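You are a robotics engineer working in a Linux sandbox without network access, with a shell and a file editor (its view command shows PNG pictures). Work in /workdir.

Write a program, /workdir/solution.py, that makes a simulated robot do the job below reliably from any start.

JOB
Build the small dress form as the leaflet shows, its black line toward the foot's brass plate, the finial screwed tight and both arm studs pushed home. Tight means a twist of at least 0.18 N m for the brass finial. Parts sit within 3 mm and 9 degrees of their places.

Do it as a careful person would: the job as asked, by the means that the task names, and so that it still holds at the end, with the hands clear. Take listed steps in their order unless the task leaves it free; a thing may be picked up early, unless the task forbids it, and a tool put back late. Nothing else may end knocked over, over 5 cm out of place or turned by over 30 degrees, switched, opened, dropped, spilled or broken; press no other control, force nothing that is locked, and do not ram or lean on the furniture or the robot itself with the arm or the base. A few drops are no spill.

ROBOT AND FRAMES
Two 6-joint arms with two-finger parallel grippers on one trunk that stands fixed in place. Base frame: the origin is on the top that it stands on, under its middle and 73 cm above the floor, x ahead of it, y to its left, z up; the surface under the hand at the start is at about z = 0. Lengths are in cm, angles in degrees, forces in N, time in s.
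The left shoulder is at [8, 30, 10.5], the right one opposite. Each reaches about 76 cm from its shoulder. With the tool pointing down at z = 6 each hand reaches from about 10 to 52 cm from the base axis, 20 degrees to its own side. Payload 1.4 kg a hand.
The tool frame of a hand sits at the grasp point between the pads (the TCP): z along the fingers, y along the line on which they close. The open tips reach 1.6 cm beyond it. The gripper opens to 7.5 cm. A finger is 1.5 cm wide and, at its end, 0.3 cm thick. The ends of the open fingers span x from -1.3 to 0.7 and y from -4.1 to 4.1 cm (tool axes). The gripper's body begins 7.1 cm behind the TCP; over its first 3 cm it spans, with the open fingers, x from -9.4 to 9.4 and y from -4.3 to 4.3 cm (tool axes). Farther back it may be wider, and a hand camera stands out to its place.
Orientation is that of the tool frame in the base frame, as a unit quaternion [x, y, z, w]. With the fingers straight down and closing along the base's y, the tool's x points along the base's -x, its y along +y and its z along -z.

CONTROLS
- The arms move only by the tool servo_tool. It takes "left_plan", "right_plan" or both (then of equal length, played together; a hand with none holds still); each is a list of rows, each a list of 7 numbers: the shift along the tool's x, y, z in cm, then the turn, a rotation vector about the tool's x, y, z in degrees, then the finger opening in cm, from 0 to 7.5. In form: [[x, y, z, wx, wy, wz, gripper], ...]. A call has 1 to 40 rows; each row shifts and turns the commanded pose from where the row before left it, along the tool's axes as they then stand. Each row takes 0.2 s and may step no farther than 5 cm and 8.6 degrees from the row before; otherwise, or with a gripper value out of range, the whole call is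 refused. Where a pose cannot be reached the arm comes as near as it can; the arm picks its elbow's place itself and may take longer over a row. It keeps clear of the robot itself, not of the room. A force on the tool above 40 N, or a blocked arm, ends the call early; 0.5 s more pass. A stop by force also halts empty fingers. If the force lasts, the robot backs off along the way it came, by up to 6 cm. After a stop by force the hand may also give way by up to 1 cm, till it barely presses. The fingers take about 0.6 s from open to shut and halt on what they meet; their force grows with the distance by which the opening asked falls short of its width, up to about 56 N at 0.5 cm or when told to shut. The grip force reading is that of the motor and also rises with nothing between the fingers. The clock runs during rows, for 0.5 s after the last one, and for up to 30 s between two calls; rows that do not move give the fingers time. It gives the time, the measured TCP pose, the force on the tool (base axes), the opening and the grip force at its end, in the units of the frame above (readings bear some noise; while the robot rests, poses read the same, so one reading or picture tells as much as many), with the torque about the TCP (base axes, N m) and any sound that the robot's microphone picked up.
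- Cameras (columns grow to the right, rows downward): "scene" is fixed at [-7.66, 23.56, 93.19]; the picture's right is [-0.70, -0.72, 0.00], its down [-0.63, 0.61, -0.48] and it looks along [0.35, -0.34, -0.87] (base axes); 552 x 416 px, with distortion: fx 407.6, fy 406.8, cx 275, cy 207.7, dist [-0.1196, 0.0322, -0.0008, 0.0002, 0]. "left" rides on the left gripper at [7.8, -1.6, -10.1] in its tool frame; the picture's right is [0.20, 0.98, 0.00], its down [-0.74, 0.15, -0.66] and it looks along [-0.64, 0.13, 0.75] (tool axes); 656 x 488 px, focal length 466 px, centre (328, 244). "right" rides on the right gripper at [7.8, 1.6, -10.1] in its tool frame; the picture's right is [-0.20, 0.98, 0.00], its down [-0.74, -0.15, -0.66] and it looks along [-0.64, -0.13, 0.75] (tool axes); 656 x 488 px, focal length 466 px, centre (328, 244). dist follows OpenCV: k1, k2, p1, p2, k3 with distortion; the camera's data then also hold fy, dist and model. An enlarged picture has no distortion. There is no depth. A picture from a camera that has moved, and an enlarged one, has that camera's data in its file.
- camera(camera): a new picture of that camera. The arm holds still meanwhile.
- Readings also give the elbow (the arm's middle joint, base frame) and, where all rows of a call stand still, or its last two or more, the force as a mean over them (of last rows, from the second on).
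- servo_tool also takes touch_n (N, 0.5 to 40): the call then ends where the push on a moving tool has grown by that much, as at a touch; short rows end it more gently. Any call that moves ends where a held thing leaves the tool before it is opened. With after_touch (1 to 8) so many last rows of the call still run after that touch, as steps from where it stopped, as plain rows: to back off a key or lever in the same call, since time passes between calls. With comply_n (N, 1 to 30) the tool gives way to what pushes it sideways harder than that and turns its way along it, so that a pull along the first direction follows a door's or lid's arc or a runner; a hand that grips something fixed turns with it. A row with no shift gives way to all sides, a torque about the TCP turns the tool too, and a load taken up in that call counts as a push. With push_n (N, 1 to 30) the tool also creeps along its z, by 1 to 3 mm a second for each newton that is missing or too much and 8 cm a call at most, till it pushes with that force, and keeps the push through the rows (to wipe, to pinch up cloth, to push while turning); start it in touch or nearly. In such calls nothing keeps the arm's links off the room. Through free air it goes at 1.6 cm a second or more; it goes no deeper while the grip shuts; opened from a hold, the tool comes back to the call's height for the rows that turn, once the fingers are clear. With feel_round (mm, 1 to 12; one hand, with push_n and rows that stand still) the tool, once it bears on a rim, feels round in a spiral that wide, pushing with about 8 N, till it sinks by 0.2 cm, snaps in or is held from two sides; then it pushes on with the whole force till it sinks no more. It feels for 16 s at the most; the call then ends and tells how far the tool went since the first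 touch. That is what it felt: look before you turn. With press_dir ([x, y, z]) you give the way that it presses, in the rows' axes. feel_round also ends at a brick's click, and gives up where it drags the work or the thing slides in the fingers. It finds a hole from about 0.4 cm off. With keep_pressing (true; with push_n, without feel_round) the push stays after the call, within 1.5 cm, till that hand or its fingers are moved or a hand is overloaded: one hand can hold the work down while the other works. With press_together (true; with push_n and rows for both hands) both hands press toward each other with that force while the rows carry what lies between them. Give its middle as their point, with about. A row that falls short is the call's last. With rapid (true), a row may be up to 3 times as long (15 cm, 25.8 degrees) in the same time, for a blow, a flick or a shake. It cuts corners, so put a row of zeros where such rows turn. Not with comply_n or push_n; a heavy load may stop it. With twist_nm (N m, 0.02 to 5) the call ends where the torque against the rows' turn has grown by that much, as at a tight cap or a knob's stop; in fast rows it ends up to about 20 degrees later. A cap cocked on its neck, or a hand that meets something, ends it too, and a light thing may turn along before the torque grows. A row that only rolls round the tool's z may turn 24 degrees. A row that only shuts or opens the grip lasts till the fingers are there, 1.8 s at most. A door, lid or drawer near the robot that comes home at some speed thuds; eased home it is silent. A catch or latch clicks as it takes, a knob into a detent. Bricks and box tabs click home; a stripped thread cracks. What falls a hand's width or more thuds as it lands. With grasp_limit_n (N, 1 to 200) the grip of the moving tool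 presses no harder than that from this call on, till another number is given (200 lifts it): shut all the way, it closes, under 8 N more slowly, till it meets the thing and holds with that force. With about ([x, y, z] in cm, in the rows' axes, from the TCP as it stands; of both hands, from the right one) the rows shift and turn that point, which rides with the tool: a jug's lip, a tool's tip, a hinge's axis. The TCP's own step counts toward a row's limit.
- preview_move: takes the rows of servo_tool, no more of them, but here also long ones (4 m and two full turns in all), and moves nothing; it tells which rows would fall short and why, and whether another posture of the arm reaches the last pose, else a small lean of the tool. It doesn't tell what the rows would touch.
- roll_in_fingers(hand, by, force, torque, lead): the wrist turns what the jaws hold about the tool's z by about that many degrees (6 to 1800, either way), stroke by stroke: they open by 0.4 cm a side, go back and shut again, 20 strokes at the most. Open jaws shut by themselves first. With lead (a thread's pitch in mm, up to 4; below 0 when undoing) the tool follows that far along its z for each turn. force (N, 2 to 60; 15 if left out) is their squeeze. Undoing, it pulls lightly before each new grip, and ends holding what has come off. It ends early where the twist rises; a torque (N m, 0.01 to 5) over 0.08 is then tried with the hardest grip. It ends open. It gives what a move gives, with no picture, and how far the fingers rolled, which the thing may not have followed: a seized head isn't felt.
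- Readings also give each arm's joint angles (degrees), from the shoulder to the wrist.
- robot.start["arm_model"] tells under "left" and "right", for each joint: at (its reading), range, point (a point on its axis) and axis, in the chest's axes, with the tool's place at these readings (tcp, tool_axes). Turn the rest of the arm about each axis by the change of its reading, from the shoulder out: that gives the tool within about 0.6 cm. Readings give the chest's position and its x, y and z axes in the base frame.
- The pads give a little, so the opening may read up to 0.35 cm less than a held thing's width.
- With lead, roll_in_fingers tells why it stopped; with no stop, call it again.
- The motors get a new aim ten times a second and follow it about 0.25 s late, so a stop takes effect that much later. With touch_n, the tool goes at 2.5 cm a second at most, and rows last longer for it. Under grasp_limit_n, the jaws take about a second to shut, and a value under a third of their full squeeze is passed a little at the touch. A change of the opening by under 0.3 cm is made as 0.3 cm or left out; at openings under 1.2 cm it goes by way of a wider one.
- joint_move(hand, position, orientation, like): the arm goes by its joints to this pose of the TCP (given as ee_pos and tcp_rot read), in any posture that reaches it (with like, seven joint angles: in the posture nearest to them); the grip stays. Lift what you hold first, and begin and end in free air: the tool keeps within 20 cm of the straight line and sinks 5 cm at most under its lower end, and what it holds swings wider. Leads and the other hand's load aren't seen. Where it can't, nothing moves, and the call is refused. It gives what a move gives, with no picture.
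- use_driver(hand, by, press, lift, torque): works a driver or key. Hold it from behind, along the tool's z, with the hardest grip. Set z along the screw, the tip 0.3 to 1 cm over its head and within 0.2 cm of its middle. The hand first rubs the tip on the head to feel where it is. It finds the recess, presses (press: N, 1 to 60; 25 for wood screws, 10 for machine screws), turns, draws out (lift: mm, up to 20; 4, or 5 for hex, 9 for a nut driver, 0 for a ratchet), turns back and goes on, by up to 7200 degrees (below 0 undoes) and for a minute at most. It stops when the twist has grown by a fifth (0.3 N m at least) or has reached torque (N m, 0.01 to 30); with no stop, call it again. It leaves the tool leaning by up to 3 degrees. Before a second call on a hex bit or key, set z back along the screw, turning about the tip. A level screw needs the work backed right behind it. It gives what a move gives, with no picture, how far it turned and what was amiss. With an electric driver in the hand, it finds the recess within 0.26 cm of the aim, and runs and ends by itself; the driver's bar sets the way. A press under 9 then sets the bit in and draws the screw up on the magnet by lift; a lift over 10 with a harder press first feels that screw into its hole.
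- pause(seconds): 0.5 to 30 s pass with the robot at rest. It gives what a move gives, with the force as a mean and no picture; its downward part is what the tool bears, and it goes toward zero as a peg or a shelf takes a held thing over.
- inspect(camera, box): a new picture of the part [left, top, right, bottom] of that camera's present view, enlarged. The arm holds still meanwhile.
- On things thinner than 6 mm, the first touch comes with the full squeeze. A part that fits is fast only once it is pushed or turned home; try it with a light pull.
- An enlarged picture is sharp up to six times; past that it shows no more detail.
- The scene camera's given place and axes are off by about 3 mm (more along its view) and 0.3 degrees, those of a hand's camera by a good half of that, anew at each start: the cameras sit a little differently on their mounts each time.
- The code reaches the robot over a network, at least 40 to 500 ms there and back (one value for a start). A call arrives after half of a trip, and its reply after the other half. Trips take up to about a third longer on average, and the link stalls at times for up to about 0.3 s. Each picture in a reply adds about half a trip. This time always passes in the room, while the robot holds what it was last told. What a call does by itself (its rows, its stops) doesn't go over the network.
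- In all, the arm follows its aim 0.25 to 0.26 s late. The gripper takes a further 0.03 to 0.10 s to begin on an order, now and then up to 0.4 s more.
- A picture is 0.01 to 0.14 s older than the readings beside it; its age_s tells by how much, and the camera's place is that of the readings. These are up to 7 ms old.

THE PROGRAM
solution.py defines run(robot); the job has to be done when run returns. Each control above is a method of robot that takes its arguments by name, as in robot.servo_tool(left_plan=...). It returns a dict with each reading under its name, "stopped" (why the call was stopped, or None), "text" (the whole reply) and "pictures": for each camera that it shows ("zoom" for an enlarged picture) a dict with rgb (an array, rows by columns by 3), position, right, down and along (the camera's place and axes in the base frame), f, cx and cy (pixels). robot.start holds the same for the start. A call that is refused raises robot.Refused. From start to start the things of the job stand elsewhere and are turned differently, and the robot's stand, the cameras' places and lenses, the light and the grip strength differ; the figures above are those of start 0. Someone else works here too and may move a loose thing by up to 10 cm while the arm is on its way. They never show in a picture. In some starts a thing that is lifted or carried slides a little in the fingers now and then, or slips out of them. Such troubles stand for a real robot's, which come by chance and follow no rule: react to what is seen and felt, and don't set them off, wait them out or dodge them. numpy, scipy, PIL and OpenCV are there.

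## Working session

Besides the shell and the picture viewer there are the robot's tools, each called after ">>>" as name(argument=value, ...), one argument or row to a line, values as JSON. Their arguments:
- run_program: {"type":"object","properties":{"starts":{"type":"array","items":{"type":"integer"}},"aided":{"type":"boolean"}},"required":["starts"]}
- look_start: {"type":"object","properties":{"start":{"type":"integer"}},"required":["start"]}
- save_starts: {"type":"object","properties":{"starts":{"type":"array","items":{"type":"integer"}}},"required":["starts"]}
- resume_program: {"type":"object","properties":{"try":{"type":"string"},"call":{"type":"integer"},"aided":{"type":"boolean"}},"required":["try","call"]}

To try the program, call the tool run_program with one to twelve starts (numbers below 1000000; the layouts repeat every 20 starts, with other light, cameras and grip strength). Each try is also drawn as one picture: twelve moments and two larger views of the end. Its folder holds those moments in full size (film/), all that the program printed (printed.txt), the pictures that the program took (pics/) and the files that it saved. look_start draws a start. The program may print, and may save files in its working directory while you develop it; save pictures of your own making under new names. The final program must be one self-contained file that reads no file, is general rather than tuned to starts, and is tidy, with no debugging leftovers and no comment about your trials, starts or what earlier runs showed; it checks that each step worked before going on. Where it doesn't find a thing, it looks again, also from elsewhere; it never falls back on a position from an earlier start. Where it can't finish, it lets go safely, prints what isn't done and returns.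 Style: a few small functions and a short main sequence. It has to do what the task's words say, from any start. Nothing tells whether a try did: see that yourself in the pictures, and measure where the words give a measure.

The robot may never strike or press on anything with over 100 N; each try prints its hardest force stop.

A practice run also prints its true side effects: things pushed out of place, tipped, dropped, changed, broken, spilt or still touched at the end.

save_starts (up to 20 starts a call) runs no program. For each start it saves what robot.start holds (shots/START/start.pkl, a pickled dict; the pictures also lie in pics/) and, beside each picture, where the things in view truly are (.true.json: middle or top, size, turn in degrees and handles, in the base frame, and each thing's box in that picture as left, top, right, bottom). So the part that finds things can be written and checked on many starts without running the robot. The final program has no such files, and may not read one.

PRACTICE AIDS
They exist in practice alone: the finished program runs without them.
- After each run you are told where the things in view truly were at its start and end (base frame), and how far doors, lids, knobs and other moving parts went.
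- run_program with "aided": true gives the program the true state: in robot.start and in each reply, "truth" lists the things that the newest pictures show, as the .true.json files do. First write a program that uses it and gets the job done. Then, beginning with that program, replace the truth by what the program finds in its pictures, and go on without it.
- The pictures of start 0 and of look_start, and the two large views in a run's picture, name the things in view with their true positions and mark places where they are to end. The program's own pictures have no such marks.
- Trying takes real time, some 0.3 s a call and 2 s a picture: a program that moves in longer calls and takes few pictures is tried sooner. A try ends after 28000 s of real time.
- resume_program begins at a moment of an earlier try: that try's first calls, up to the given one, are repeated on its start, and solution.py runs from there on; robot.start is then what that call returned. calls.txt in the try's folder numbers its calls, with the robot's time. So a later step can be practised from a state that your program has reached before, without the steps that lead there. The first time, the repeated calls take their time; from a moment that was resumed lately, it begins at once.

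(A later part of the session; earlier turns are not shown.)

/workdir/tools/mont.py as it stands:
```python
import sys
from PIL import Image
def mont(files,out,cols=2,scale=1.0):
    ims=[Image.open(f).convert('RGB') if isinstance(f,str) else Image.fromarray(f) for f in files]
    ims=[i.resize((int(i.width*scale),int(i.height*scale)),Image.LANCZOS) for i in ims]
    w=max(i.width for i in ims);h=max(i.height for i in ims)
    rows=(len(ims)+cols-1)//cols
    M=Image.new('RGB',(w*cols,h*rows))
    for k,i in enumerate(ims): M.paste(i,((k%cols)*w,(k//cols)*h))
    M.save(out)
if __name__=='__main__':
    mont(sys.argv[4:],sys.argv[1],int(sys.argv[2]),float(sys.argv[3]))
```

View /workdir/v/a.png

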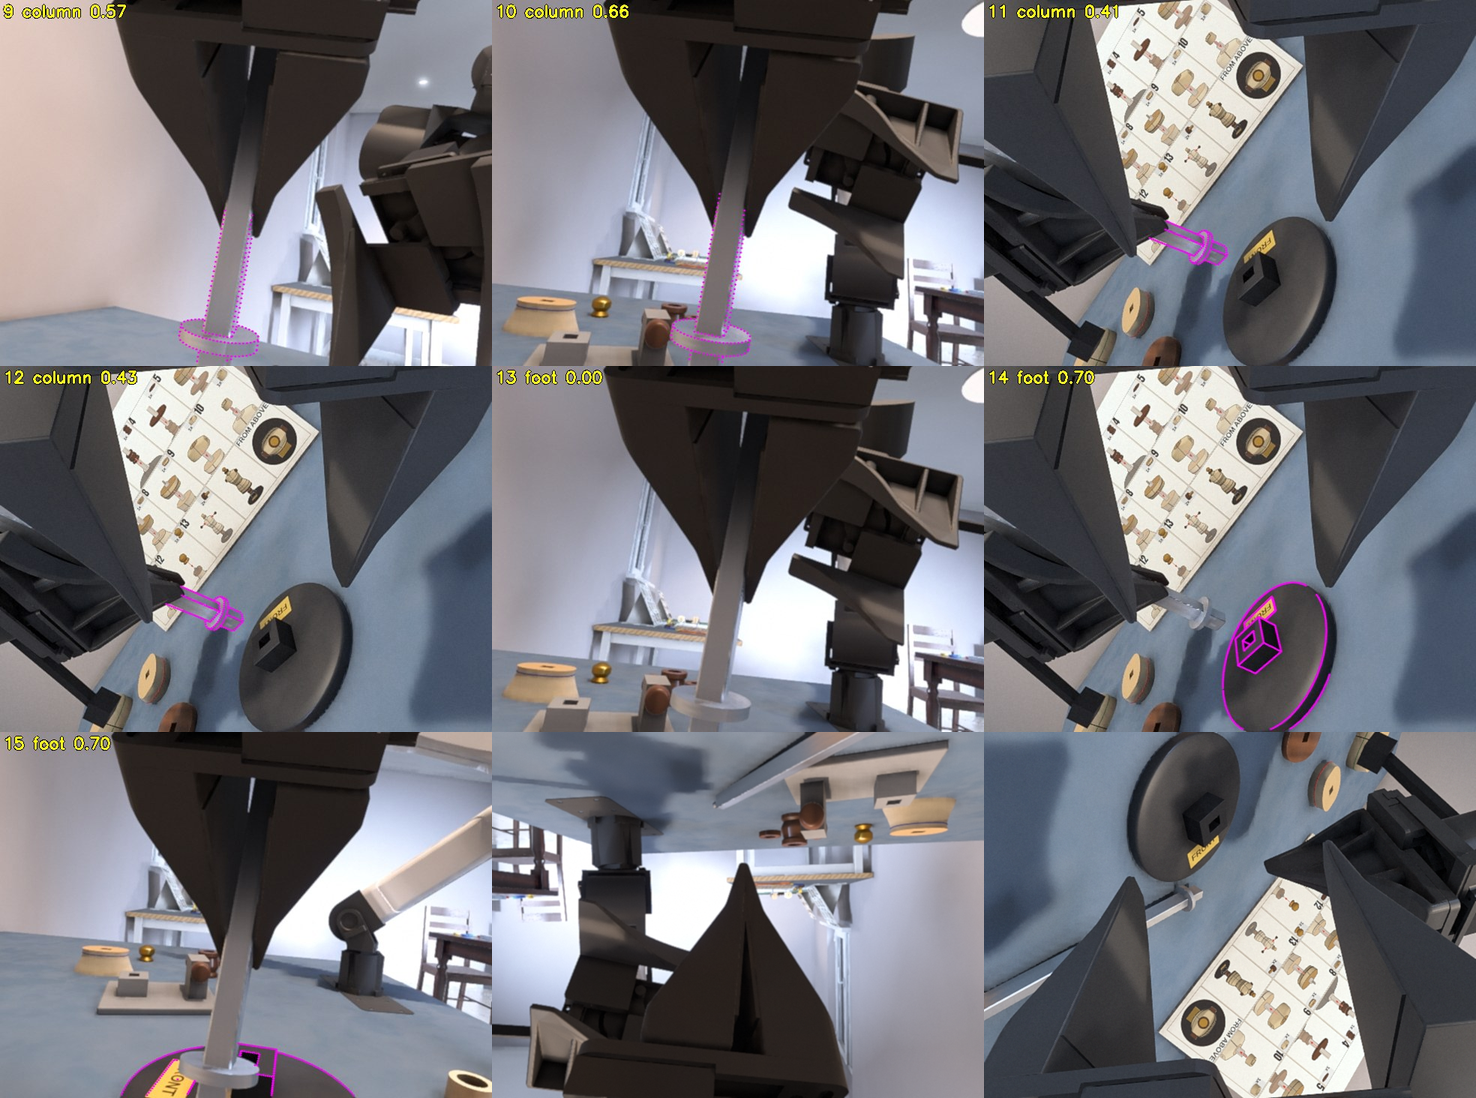

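```bash
cd /workdir && awk '/CK 01/{p=1} p' runs/054_start191/log.txt | cut -c1-200 | grep -v '  blob' | head -90
```

```text
CK 01 81 149.70
site 6.51 [18. -4.] -108.00
move neck plate right 1.00 1.08 inf [ 35.73 -19.83]
locate 1 neck plate 0.74 1.00 [0.05 0.09 0.05] [ 0.1   0.08 -0.01]
   settle 0.38 0.84
   settle 0.06 0.17
   settle 0.18 0.19
   settle 0.29 0.36
   settle 0.18 0.25
at [ 0.   -0.17  0.06] [-0.01 -0.01  0.25] [ 0.17  1.14 -0.13 -0.32  0.11  0.16]
shut neck plate 3.21
hold 2 neck plate 0.72 0.87 3.21 [0.01 0.03 0.03] [-0.37 -0.38  0.03]
locate 3 neck plate 0.87 1.00 [-0.13 -0.02 -0.17] [0.04 0.13 0.08]
move foot left 1.00 1.10 inf [18. -4.]
locate 4 foot 0.74 0.57 [-0.16 -0.04 -0.22] [-0.31  0.99 -0.31]
   settle 0.53 1.12
   settle 0.12 0.25
   settle 0.15 1.25
at [-0.02  0.15 -0.01] [-1.18 -0.32 -0.27] [-0.37  0.76  0.25 -0.09 -0.54 -0.7 ]
shut foot 3.40
hold 5 foot 0.79 0.62 3.40 [-0.05 -0.02  0.03] [-0.42  1.19  0.22]
locate 6 foot 0.64 0.62 [0.19 0.01 0.36] [-0.41  0.6  -0.09]
CK 02 164 282.90
locate 7 holder 0.53 0.65 [ 0.03  0.39 -0.07] [ 0.34  0.31 -0.16]
locate 8 holder 0.48 0.34 [ 0.06 -0.78  0.08] [ 0.04  0.26 -6.16]
   settle 0.48 0.47
   settle 0.18 0.17
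   settle 0.11 0.15
at [-0.   -0.06 -0.09] [ 0.12 -0.03 -0.09] [ 0.42  0.7  -0.44 -0.75  0.64  0.31]
shut column 0.92
vantage left holder 4.26 [-22.75  12.46 113.25  11.15  38.89  44.31]
locate 9 holder 0.52 0.89 [-0.11 -0.16 -0.  ] [-0.82  0.91  5.77]
locate 10 holder 0.56 0.91 [ 0.35  0.54 -0.02] [-0.81  0.95 -0.8 ]
drawn column left 1.28 moved -0.02
locate 11 holder 0.57 0.94 [0.03 0.04 0.  ] [-0.75  0.97 -0.11]
drawn column left 2.69 moved -0.02
locate 12 holder 0.57 0.94 [ 0.02 -0.02  0.02] [-0.76  0.97  0.03]
drawn column left 4.07 moved 0.00
hold 13 column 0.71 0.32 0.92 [0.15 0.77 0.03] [-0.52 -0.05 -1.8 ]
CK took column 206 339.70
join right column [[-1, 1], [-1, -1], [1, 1]] 37.57
vantage left foot 3.31 [-83.8  -66.88 154.85  29.22  -7.64 -89.66]
  tri 14 column 0.62 0.29 [ 0.22  0.46 -0.13  0.24 -0.16  0.79]
  tri 15 column 0.61 0.38 [ 0.33 -0.19 -0.78 -0.44  0.13  0.02]
  tri 16 column 0.63 0.34 [ 0.47 -0.41 -0.33 -0.51  0.21  0.01]
  tri 17 foot 0.00 0.00 [0. 0. 0. 0. 0. 0.]
  tri 18 foot 0.69 0.96 [ 0.18 -0.13 -0.15  0.37  1.4   0.01]
  tri 19 foot 0.78 0.09 [-0.21  0.07 -0.01 -2.39  0.12  0.56]
   settle 1.46 2.86
   settle 0.23 0.28
   settle 0.13 0.23
   settle 0.07 0.23
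  mate [ 0.75 -0.46 -0.12] [-10.14  -9.23   0.48]
  mate [-0.23 -0.23 -0.21] [-10.81  -8.78   0.81]
  mate [-0.42 -0.22 -0.24] [-10.83  -8.41   0.53]
  mate [-0.69 -0.46 -0.39] [-0.71  1.87  0.83]
swung column 12 False 0.63 [0.48]
  tri 20 column 0.63 0.33 [-0.09 -0.23  0.11  0.44 -0.68 -0.96]
  tri 21 column 0.50 0.39 [ 0.   -0.11 -0.69 -0.41 -0.02 -0.87]
  tri 22 column 0.52 0.36 [ 0.29 -0.3  -0.26 -0.36 -0.02 -0.72]
  tri 23 foot 0.00 0.00 [0. 0. 0. 0. 0. 0.]
  tri 24 foot 0.67 0.93 [ 0.33 -0.21 -0.21  0.48  1.46 -0.07]
  tri 25 foot 0.78 0.09 [-0.21  0.07 -0.01 -2.39  0.12  0.56]
   settle 0.18 0.49
   settle 0.13 0.25
   settle 0.12 0.19
   settle 0.05 0.14
  mate [ 0.63  0.26 -0.12] [ 9.42 -9.37  0.48]
  mate [-0.28 -0.08 -0.16] [10.45 -8.81  0.2 ]
  mate [-0.56  0.04 -0.2 ] [10.53 -8.7  -0.26]
  mate [-0.49 -0.02 -0.48] [-0.16  1.55  0.42]
swung column 12 False 0.64 [0.38]
  tri 26 column 0.65 0.33 [ 0.1   0.32 -0.09  1.22 -0.16  0.51]
  tri 27 column 0.52 0.39 [ 0.09 -0.23 -0.67  0.41 -0.63 -0.49]
  tri 28 column 0.54 0.37 [ 0.33 -0.36 -0.28  0.48 -0.59 -0.21]
  tri 29 foot 0.00 0.00 [0. 0. 0. 0. 0. 0.]
  tri 30 foot 0.69 0.95 [ 0.29 -0.11 -0.25  0.48  1.29 -0.16]
  tri 31 foot 0.78 0.09 [-0.21  0.07 -0.01 -2.39  0.12  0.56]
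TROUBLE 1 263 410.90 the right arm cannot reach along that line < set_column join mate settle go course
join right column [[-1, 1], [-1, -1]] 13.06
vantage left foot 3.92 [-70.5  -62.18 149.52  33.38   7.47 -75.55]
  tri 32 column 0.53 0.34 [-0.1  -0.21 -0.09  1.13 -0.09 -1.42]
  tri 33 column 0.57 0.36 [ 0.15 -0.37 -0.62 -0.04 -0.11 -0.62]
  tri 34 column 0.59 0.34 [ 0.37 -0.4  -0.29 -0.08 -0.13 -0.64]
  tri 35 foot 0.00 0.00 [0. 0. 0. 0. 0. 0.]
  tri 36 foot 0.73 0.91 [ 0.07  0.01 -0.11  0.22  1.45 -0.04]
   settle 1.73 3.47
   settle 0.25 0.32
   settle 0.16 0.51
   settle 0.13 0.39
```

```bash
cd /workdir && for d in runs/054_start* runs/053_start*; do echo "== $d"; awk '/CK took column/{p=1} /CK 03/{p=0} p' $d/log.txt | grep 'join\|settle\|mate\|seen in\|lower\|TROUBLE\|swung\|seated' | cut -c1-90 | tr -s ' ' | head -16 | tr '\n' ';' ; echo; done
```

```text
== runs/054_start181
join right column [[1, -1], [1, 1], [-1, -1], [-1, 1]] 42.94; settle 1.42 2.69; settle 0.06 0.33; mate [-0.4 0.36 0.01] [ 9.95 8.86 -0.02]; mate [-0.02 -0.13 -0.39] [10.35 9.41 -0.51]; mate [ 0. -0.06 -0.4 ] [10.5 9.57 -0.8 ]; mate [ 0.04 -0.08 -1.72] [ 0.03 0.31 -0.81];swung column 6 False 0.64 [0.5];seen in column 0.14 0.48 2.23;joined column 0; lower [-0.5 0.04 -0.25] [ 1.6 6.34 -0.75]; lower [-0.15 0.08 -0.45] [ 0.56 1.06 -0.63];seated 21 column 0.55 [ 0.09 -0.04 0.02];
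== runs/054_start184
join right column [[-1, 1], [1, 1], [-1, -1], [1, -1]] 45.56; settle 1.34 2.26; settle 0.23 0.27; settle 0.21 0.14; settle 0.10 0.24; mate [ 0.53 -0.54 -0.11] [-10.2 -9.29 -0.14]; mate [ 0.07 0.01 -0.46] [-10.07 -10.02 -0.52]; mate [ 0.14 0.04 -0.45] [ -9.88 -10.82 -1.02]; mate [ 0.06 0.05 -1.77] [ 0.05 -0.45 -0.93];seen in column 0.03 0.01 1.72;joined column 0; lower [-0. -0.03 0.26] [-1.2 -0.19 -0.94]; lower [-0.03 -0.03 0.04] [ 0.05 -0.08 -0.52];seated 23 column 0.81 [-0.09 0.12 0.14];
== runs/054_start185
join left column [[-1, 1], [-1, -1], [1, 1], [1, -1]] 47.02; settle 1.59 3.36;TROUBLE 1 204 369.50 left arm: stopped in row 8 (left hand): the held thing left the tool;;TROUBLE 2 342 765.60 cannot find the column < recover find_again;TROUBLE 3 353 779.50 the column is not where it was < stand_up look_over;TROUBLE 4 480 1126.90 cannot find the column < recover find_again;
== runs/054_start186
join left column [[1, 1], [1, -1], [-1, 1], [-1, -1]] 40.41; settle 1.46 2.61; settle 0.08 0.27; mate [-0.53 -0.39 -0.02] [-10.09 9.09 0.11]; mate [-0.01 0.16 -0.4 ] [-10.46 9.27 0.47]; mate [ 0.02 -0.05 -0.4 ] [-10.38 9.67 -1. ]; mate [ 0.07 0.01 -1.74] [-0.01 0.08 -0.26];swung column 6 False 0.64 [0.53];seen in column 0.08 -0.42 2.17;joined column 0; lower [-0.42 0.02 -0.19] [-1.53 6.87 -0.08]; lower [-0.08 0.12 -0.31] [0.31 1.03 0.37];seated 23 column 0.45 [ 0.29 0.02 -0.59];
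== runs/054_start187
join right column [[-1, 1], [-1, -1], [1, 1], [1, -1]] 46.59; settle 1.65 3.23; settle 0.10 0.08; mate [ 0.58 -0.5 -0.03] [-10. -9.15 -0.22]; mate [ 0.17 0.17 -0.46] [-10.38 -9.86 -0.65]; mate [ 0.17 0.08 -0.47] [-10.19 -9.67 -1.01]; mate [ 0.09 0.05 -1.77] [-0. -0.54 -0.93];swung column 6 False 0.68 [0.53];seen in column 0.26 0.68 2.21;joined column 0; lower [ 0.72 -0.12 -0.23] [-1.74 -6.5 -1.35]; lower [ 0.39 -0.04 -0.45] [-0.37 -1.41 -0.72];seated 25 column 0.70 [ 0.06 0.01 -0.57];
== runs/054_start190
join right column [[1, 1], [-1, 1], [-1, -1]] 43.85; settle 1.36 2.70; settle 0.49 0.59; settle 0.05 0.28; mate [-0.59 -0.38 -0.11] [-10.12 9.34 -0.02]; mate [-0.3 -0.17 -0.09] [-10.38 9.52 -0.9 ]; mate [-0.32 -0.19 -0.12] [-11.05 10.08 -1.14]; mate [-0.32 -0.22 -0.2 ] [-1.09 -0.39 -0.89]; settle 0.16 0.40; settle 0.13 0.54; settle 0.14 0.26; settle 0.30 0.15; mate [ 0.27 -0.38 0.16] [-9.47 -8.96 -0.47]; mate [-0.04 -0.39 0.15] [-11.43 -9.43 0.48]; mate [-0.01 -0.19 0.07] [-11.97 -9.45 0.58]; mate [ 0.24 -0.15 0.01] [-1.08 -1.33 -0.38];
== runs/054_start191
join right column [[-1, 1], [-1, -1], [1, 1]] 37.57; settle 1.46 2.86; settle 0.23 0.28; settle 0.13 0.23; settle 0.07 0.23; mate [ 0.75 -0.46 -0.12] [-10.14 -9.23 0.48]; mate [-0.23 -0.23 -0.21] [-10.81 -8.78 0.81]; mate [-0.42 -0.22 -0.24] [-10.83 -8.41 0.53]; mate [-0.69 -0.46 -0.39] [-0.71 1.87 0.83];swung column 12 False 0.63 [0.48]; settle 0.18 0.49; settle 0.13 0.25; settle 0.12 0.19; settle 0.05 0.14; mate [ 0.63 0.26 -0.12] [ 9.42 -9.37 0.48]; mate [-0.28 -0.08 -0.16] [10.45 -8.81 0.2 ];
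== runs/054_start192
join right column [[-1, 1], [-1, -1], [1, 1], [1, -1]] 46.55; settle 1.21 2.57; settle 0.11 0.41; mate [ 0.45 -0.45 -0.06] [-10.38 -9.17 0.01]; mate [-0.06 0.07 -0.44] [-10.67 -9.33 -0.49]; mate [-0.04 0.05 -0.47] [-10.39 -9.69 -1.13]; mate [-0.02 0.23 -1.64] [ 0.36 -0.57 -0.95];seen in column -0.02 -0.05 1.62;joined column 0; lower [-0.05 0.03 0.36] [-0.81 -0.49 -0.91]; lower [-0.1 -0.01 0.05] [-0.29 -0.27 -0.34];seated 25 column 0.46 [0.09 0.08 0.07];
== runs/054_start195
join left column [[1, -1], [1, 1], [-1, 1], [-1, -1]] 47.05; settle 1.59 3.26; settle 0.05 0.27; mate [-0.49 0.37 0.01] [9.81 9.07 0.08]; mate [ 0.05 -0.19 -0.3 ] [9.88 9.41 0.68]; mate [ 0.12 -0.14 -0.45] [9.48 9.31 0.58]; mate [ 0.04 -0.06 -1.97] [-0.45 0.21 -0.16];seen in column 0.10 -0.05 1.99;joined column 0; lower [-0.02 -0.11 -0.01] [-1.46 0.06 0.52]; lower [ 0.06 -0.16 -0.04] [-1.39 0.08 0.38];seated 22 column 0.65 [-0.01 0.14 0.1 ];
== runs/054_start196
join right column [[1, -1], [1, 1], [-1, -1], [-1, 1]] 49.78; settle 1.53 2.79; settle 0.10 0.35; mate [-0.52 0.32 -0.03] [ 9.96 9.17 -0.45]; mate [ 0.07 -0.04 -0.1 ] [10.44 9.04 -0.29]; mate [ 0.39 -0.07 -0.21] [10.47 8.49 -0.57]; mate [ 0.85 -0.08 -0.16] [ 0. -2.24 -0.69];swung column 12 False 0.65 [0.48]; settle 0.40 1.30; settle 0.08 0.28; mate [-0.52 -0.38 -0.02] [-10.04 9.19 0.2 ]; mate [ 0.06 0.03 -0.4 ] [-9.89 9.6 -0.49]; mate [ 0.17 -0.03 -0.45] [-10.16 9.47 -1.49]; mate [ 0.1 -0.23 -1.43] [-0.38 0.09 -0.66];seen in column -0.13 0.12 1.37;joined column 1;
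== runs/054_start197
join right column [[-1, 1], [-1, -1], [1, 1], [1, -1]] 53.18; settle 1.51 2.78; settle 0.20 0.44; settle 0.12 0.20; settle 0.15 0.13; mate [ 0.61 -0.46 -0.01] [-10.12 -9.25 0.03]; mate [ 0.12 0.09 -0.43] [-10.36 -9.44 -0.12]; mate [ 0.09 0.09 -0.41] [-10.4 -9.7 -0.73]; mate [ 0.02 0.07 -1.44] [ 0.11 -0.24 -0.49];seen in column 0.01 -0.00 1.42;joined column 0; lower [-0. -0.01 0.56] [-0.99 -0.14 -0.48]; lower [-0.03 -0.08 0.18] [-0.31 0.19 -0.03];seated 23 column 0.36 [ 0.16 0.06 -0.67];
== runs/054_start198
join left column [[1, 1], [1, -1], [-1, 1], [-1, -1]] 52.50; settle 1.31 2.62; settle 0.18 0.39; settle 0.19 0.19; settle 0.21 0.28; mate [-0.59 -0.44 0.01] [-9.73 9.38 0.12]; mate [-0.13 0.17 -0.41] [-9.88 9.66 0.59]; mate [-0.12 0.03 -0.41] [-10.4 9.87 -0.81]; mate [-0.01 0.08 -1.88] [0.13 0.64 0.04];swung column 6 False 0.64 [0.48];seen in column -0.03 -0.14 2.38;joined column 0; lower [-0.14 0.03 -0.4 ] [-1.04 6.3 0.35]; lower [ 0.12 0.18 -0.48] [0.27 1.1 0.57];seated 22 column 0.54 [ 0.12 -0.08 -0.59];
== runs/053_start160
join right column [[1, 1], [1, -1], [-1, 1], [-1, -1]] 39.76; settle 1.44 2.44; settle 0.05 0.29; mate [-0.65 -0.4 -0.13] [-10.15 8.98 -0.25]; mate [-0.29 -0.01 -0.19] [-9.59 9.4 0.24]; mate [-0.29 -0.04 -0.19] [-10.17 9.6 0.07]; mate [-0.36 -0.03 -0.12] [1.67 0.63 0.64]; settle 0.30 0.92; settle 0.19 0.81; settle 0.13 0.78; settle 0.14 0.35; mate [-0.6 0.39 0.22] [10.28 8.73 0.45]; mate [-0.5 -0.02 0.09] [11.26 10.74 -0.43]; mate [-0.15 -0.09 -0.16] [11.08 9.9 -0.36]; mate [ 0. 0.1 -1.75] [ 0.4 -0.77 -0.12];seen in column -0.05 0.04 1.95;
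== runs/053_start162
join right column [[1, 1], [1, -1], [-1, 1]] 42.48; settle 1.28 2.25; settle 0.08 0.25; mate [-0.36 -0.37 -0.2 ] [-10.24 8.88 -0.2 ]; mate [ 0.01 0.01 -0.4 ] [-10.16 8.99 0.13]; mate [-0.03 0.27 -0.57] [-10.15 9.78 -1.04]; mate [-0.04 0.33 -0.95] [ 1.01 0.54 -0.78];swung column 6 [0.42 0.4 0.47 0.48 0.53 0.61 0.76 0.61 0.55 0.45 0.4 ];seen in column 0.05 0.02 0.97;joined column 0; lower [ 0.03 -0.04 1.01] [-5.24 0.57 -1.07]; lower [-0.05 0.06 0.13] [0.08 0.13 0.28];seated 31 column 0.81 [-0.14 -0.02 0.24];
== runs/053_start163
join left column [[-1, -1], [-1, 1], [1, -1], [1, 1]] 39.59; settle 1.64 2.91; settle 0.11 0.14; mate [0.56 0.43 0. ] [10.12 -9.2 0.26]; mate [-0.04 -0.23 -0.47] [10.25 -9.69 0.64]; mate [-0.12 -0.06 -0.49] [10.49 -9.29 -0.77]; mate [-0.21 -0.02 -1.27] [-0.29 0.53 -0.21];seen in column -0.00 0.01 1.23;joined column 0; lower [-0.01 0. 0.75] [ 0.5 0.27 -0.27]; lower [-0.03 -0.04 0.55] [0.17 0.72 0.04];seated 25 column 0.40 [ 0.36 0.17 -0.6 ];
== runs/053_start166
join right column [[-1, 1], [-1, -1], [1, 1], [1, -1]] 48.79; settle 1.37 2.61; settle 0.10 0.11; mate [ 0.57 -0.49 -0.12] [-10.22 -9.25 0.06]; mate [ 0.04 0.1 -0.51] [-10.81 -9.41 -0.36]; mate [ 0.01 0.05 -0.51] [-10.68 -9.43 -0.79]; mate [-0.03 0.09 -1.82] [ 0.06 -0.47 -1.01];swung column 6 [0.42 0.37 0.33 0.41 0.48 0.47 0.65 0.58 0.46 0.32 0.32];seen in column 0.11 0.38 2.27;joined column 0; lower [ 0.39 -0.07 -0.29] [-2.1 -6.64 -1.22];TROUBLE 1 221 341.40 right arm: stopped in row 8 (right hand): the arm was blocked (hand o;join right column [[-1, 1], [-1, -1], [1, 1], [1, -1]] 42.84; settle 1.64 3.05; settle 0.06 0.17; mate [ 0.64 -0.46 -0.12] [-9.99 -9.08 -0.1 ];
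== runs/053_start167
join left column [[-1, -1], [-1, 1], [1, -1], [1, 1]] 40.33; settle 1.34 2.58; settle 0.07 0.40; mate [ 0.55 0.33 -0.03] [10.23 -9.15 0.07]; mate [-0.03 -0.14 -0.41] [10.52 -9.18 0.27]; mate [-0.06 0.02 -0.4 ] [10.86 -9.36 -1.24]; mate [-0.08 -0.06 -1.86] [ 0.09 -0.35 -0.09];swung column 6 [0.39 0.38 0.43 0.44 0.52 0.51 0.64 0.55 0.49 0.3 0.2 ];seen in column -0.03 0.07 2.43;joined column 0; lower [-0.08 -0.02 -0.45] [ 1.25 -6.68 -0.46]; lower [-0.37 -0.14 -0.28] [-0.38 -0.25 -0.13];seated 24 column 0.39 [0.23 0.12 0.07];
== runs/053_start168
join right column [[1, 1], [-1, 1], [1, -1], [-1, -1]] 43.32; settle 1.40 2.00; settle 0.13 0.33; settle 0.05 0.08; mate [-0.46 -0.46 -0.1 ] [-9.93 8.75 0.05]; mate [ 0.02 0.08 -0.37] [-9.59 8.93 0. ]; mate [-0.01 0.07 -0.5 ] [-9.81 9.36 -0.54]; mate [-0.04 -0.12 -1.95] [-0.18 -0.15 -0.44];seen in column 0.01 -0.02 1.94;joined column 0; lower [-0.02 -0.01 0.04] [-1.31 0.41 -0.85]; lower [-0.06 0.03 -0. ] [ 0.13 0.24 -0.06];seated 22 column 0.81 [-0.01 -0.04 0.04];
== runs/053_start169
join right column [[-1, -1], [1, -1], [-1, 1]] 32.72; settle 1.42 2.33; settle 0.10 0.20; mate [0.55 0.45 0.03] [10.32 -9.22 0.04]; mate [ 0.27 0.13 -0.07] [ 9.91 -9.82 0.74]; mate [ 0.3 0.08 -0.03] [ 10.19 -10.12 0.38]; mate [0.4 0.05 0.07] [-1.82 -0.69 1. ]; settle 0.47 1.50; settle 0.05 0.36; mate [-0.51 0.49 0.01] [10.35 8.92 0.15]; mate [-0.12 -0.22 -0.13] [9.9 9.69 0.22]; mate [-0.12 -0.27 -0.3 ] [ 9.78 10.32 -0.26]; mate [-0. -0.17 -1.39] [-0.48 -0.13 -0.48];seen in column -0.06 0.01 1.42;joined column 1; lower [ 0. -0.06 0.56] [ 1.26 0.32 -0.87];
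== runs/053_start170
join right column [[1, 1], [-1, 1]] 38.64; settle 1.36 2.72; settle 0.78 1.03; settle 0.03 0.07; mate [-0.55 -0.35 0.2 ] [-9.69 9.22 -0.33]; mate [-0.33 -0.19 0.19] [-10.07 9.4 -0.98]; mate [-0.35 -0.24 0.11] [-10.81 9.93 -1.64]; mate [-0.35 -0.27 0.03] [-0.55 0.01 -1.12]; settle 0.18 0.35; settle 0.06 0.36; mate [ 0.56 -0.28 0.14] [-9.63 -8.78 0.04]; mate [ 0.23 -0.33 0.13] [-11.35 -9.32 0.64]; mate [-0.13 -0.03 -0.35] [-10.76 -9.12 -0.34]; mate [-0.14 0.14 -1.78] [ 0.28 0.41 -0.17];seen in column 0.09 -0.01 1.82;joined column 1;
== runs/053_start172
join right column [[1, -1], [1, 1], [-1, -1], [-1, 1]] 45.61; settle 1.53 2.80; settle 0.21 0.32; settle 0.15 0.33; settle 0.14 0.25; mate [-0.53 0.39 -0.07] [10.02 9.01 -0.14]; mate [-0.17 -0.07 -0.16] [10.2 9.28 -0.67]; mate [-0.22 -0.12 -0.53] [10.14 9.83 -0.95]; mate [-0.17 -0.12 -1.88] [-0.24 0.63 -1.3 ];swung column 6 [0.2 0.43 0.43 0.42 0.45 0.49 0.59 0.54 0.38 0.27 0.23];seen in column 0.00 0.38 2.34;joined column 0; lower [-0.38 -0.04 -0.36] [ 0.54 5.58 -1.6 ]; lower [-0.15 -0.07 -0.42] [ 0.34 1.03 -0.67];seated 25 column 0.49 [ 0.14 0.12 -0.65];
== runs/053_start173
join left column [[1, 1], [1, -1], [-1, -1], [-1, 1]] 44.34; settle 1.05 2.15; settle 0.19 0.20; settle 0.08 0.33; mate [-0.57 -0.37 -0. ] [-10.04 9.1 0.42]; mate [-0.13 -0.04 -0.04] [-10.69 9.18 0.53]; mate [ 0.09 -0.07 -0.38] [-10.89 9.53 -0.46]; mate [ 0.07 0.02 -1.88] [-0.66 0.42 -0.08];seen in column 0.01 -0.03 1.92;joined column 0; lower [-0.03 -0.02 0.06] [-1.45 0.33 -0.05]; lower [ 0.04 -0.07 0.04] [-0.7 -0.27 0.12];seated 23 column 0.51 [ 0.06 -0.17 0.07];
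== runs/053_start174
join right column [[-1, 1], [1, 1], [-1, -1], [1, -1]] 48.47; settle 1.32 2.21; settle 0.14 0.29; settle 0.13 0.29; settle 0.10 0.42; mate [ 0.39 -0.45 -0.02] [-9.96 -8.84 0.09]; mate [-0.08 0.01 -0.39] [-9.9 -9.58 -0.03]; mate [ 0.06 0.06 -0.37] [ -9.76 -10.58 -0.67]; mate [-0.04 0.08 -1.68] [ 0.4 -0.04 -0.87];swung column 6 [0.44 0.48 0.35 0.6 0.46 0.53 0.69 0.68 0.51 0.42 0.3 ];seen in column 0.18 0.06 1.77;joined column 0; lower [-0. -0.19 0.21] [-6. 0.37 -0.86]; lower [-0.06 0.07 -0. ] [ 0.33 -0.01 0.02];seated 22 column 0.44 [ 0.13 -0.14 -0.52];
== runs/053_start179
join left column [[-1, -1], [-1, 1], [1, -1], [1, 1]] 40.17; settle 1.56 2.67; settle 0.12 0.38; mate [0.47 0.44 0.01] [ 9.98 -8.71 -0.13]; mate [-0.11 -0.04 -0.15] [10.54 -9.09 0.18]; mate [-0.35 0.15 -0.41] [10.87 -8.89 -1.01]; mate [-0.44 0.17 -0.84] [ 0.9 1.03 -0.66];swung column 6 [0.31 0.29 0.29 0.35 0.37 0.48 0.58 0.5 0.38 0.33 0.3 ];seen in column 0.06 -0.03 0.86;joined column 0; lower [0.05 0.04 1.12] [ 1.29 -5.01 -0.64]; lower [-0.09 -0.05 0.08] [-0.37 -0.08 -0.02];seated 23 column 0.53 [ 0.01 0.07 -0.57];
```

```bash
cd /workdir && R=runs/054_start191 && python3 tools/mont.py v/a.png 3 0.75 $R/f013.jpg $R/f014.jpg $R/f016.jpg $R/f018.jpg $R/f019.jpg $R/f020.jpg $R/f022.jpg $R/f024.jpg $R/f030.jpg
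```

```text
(no output)
```

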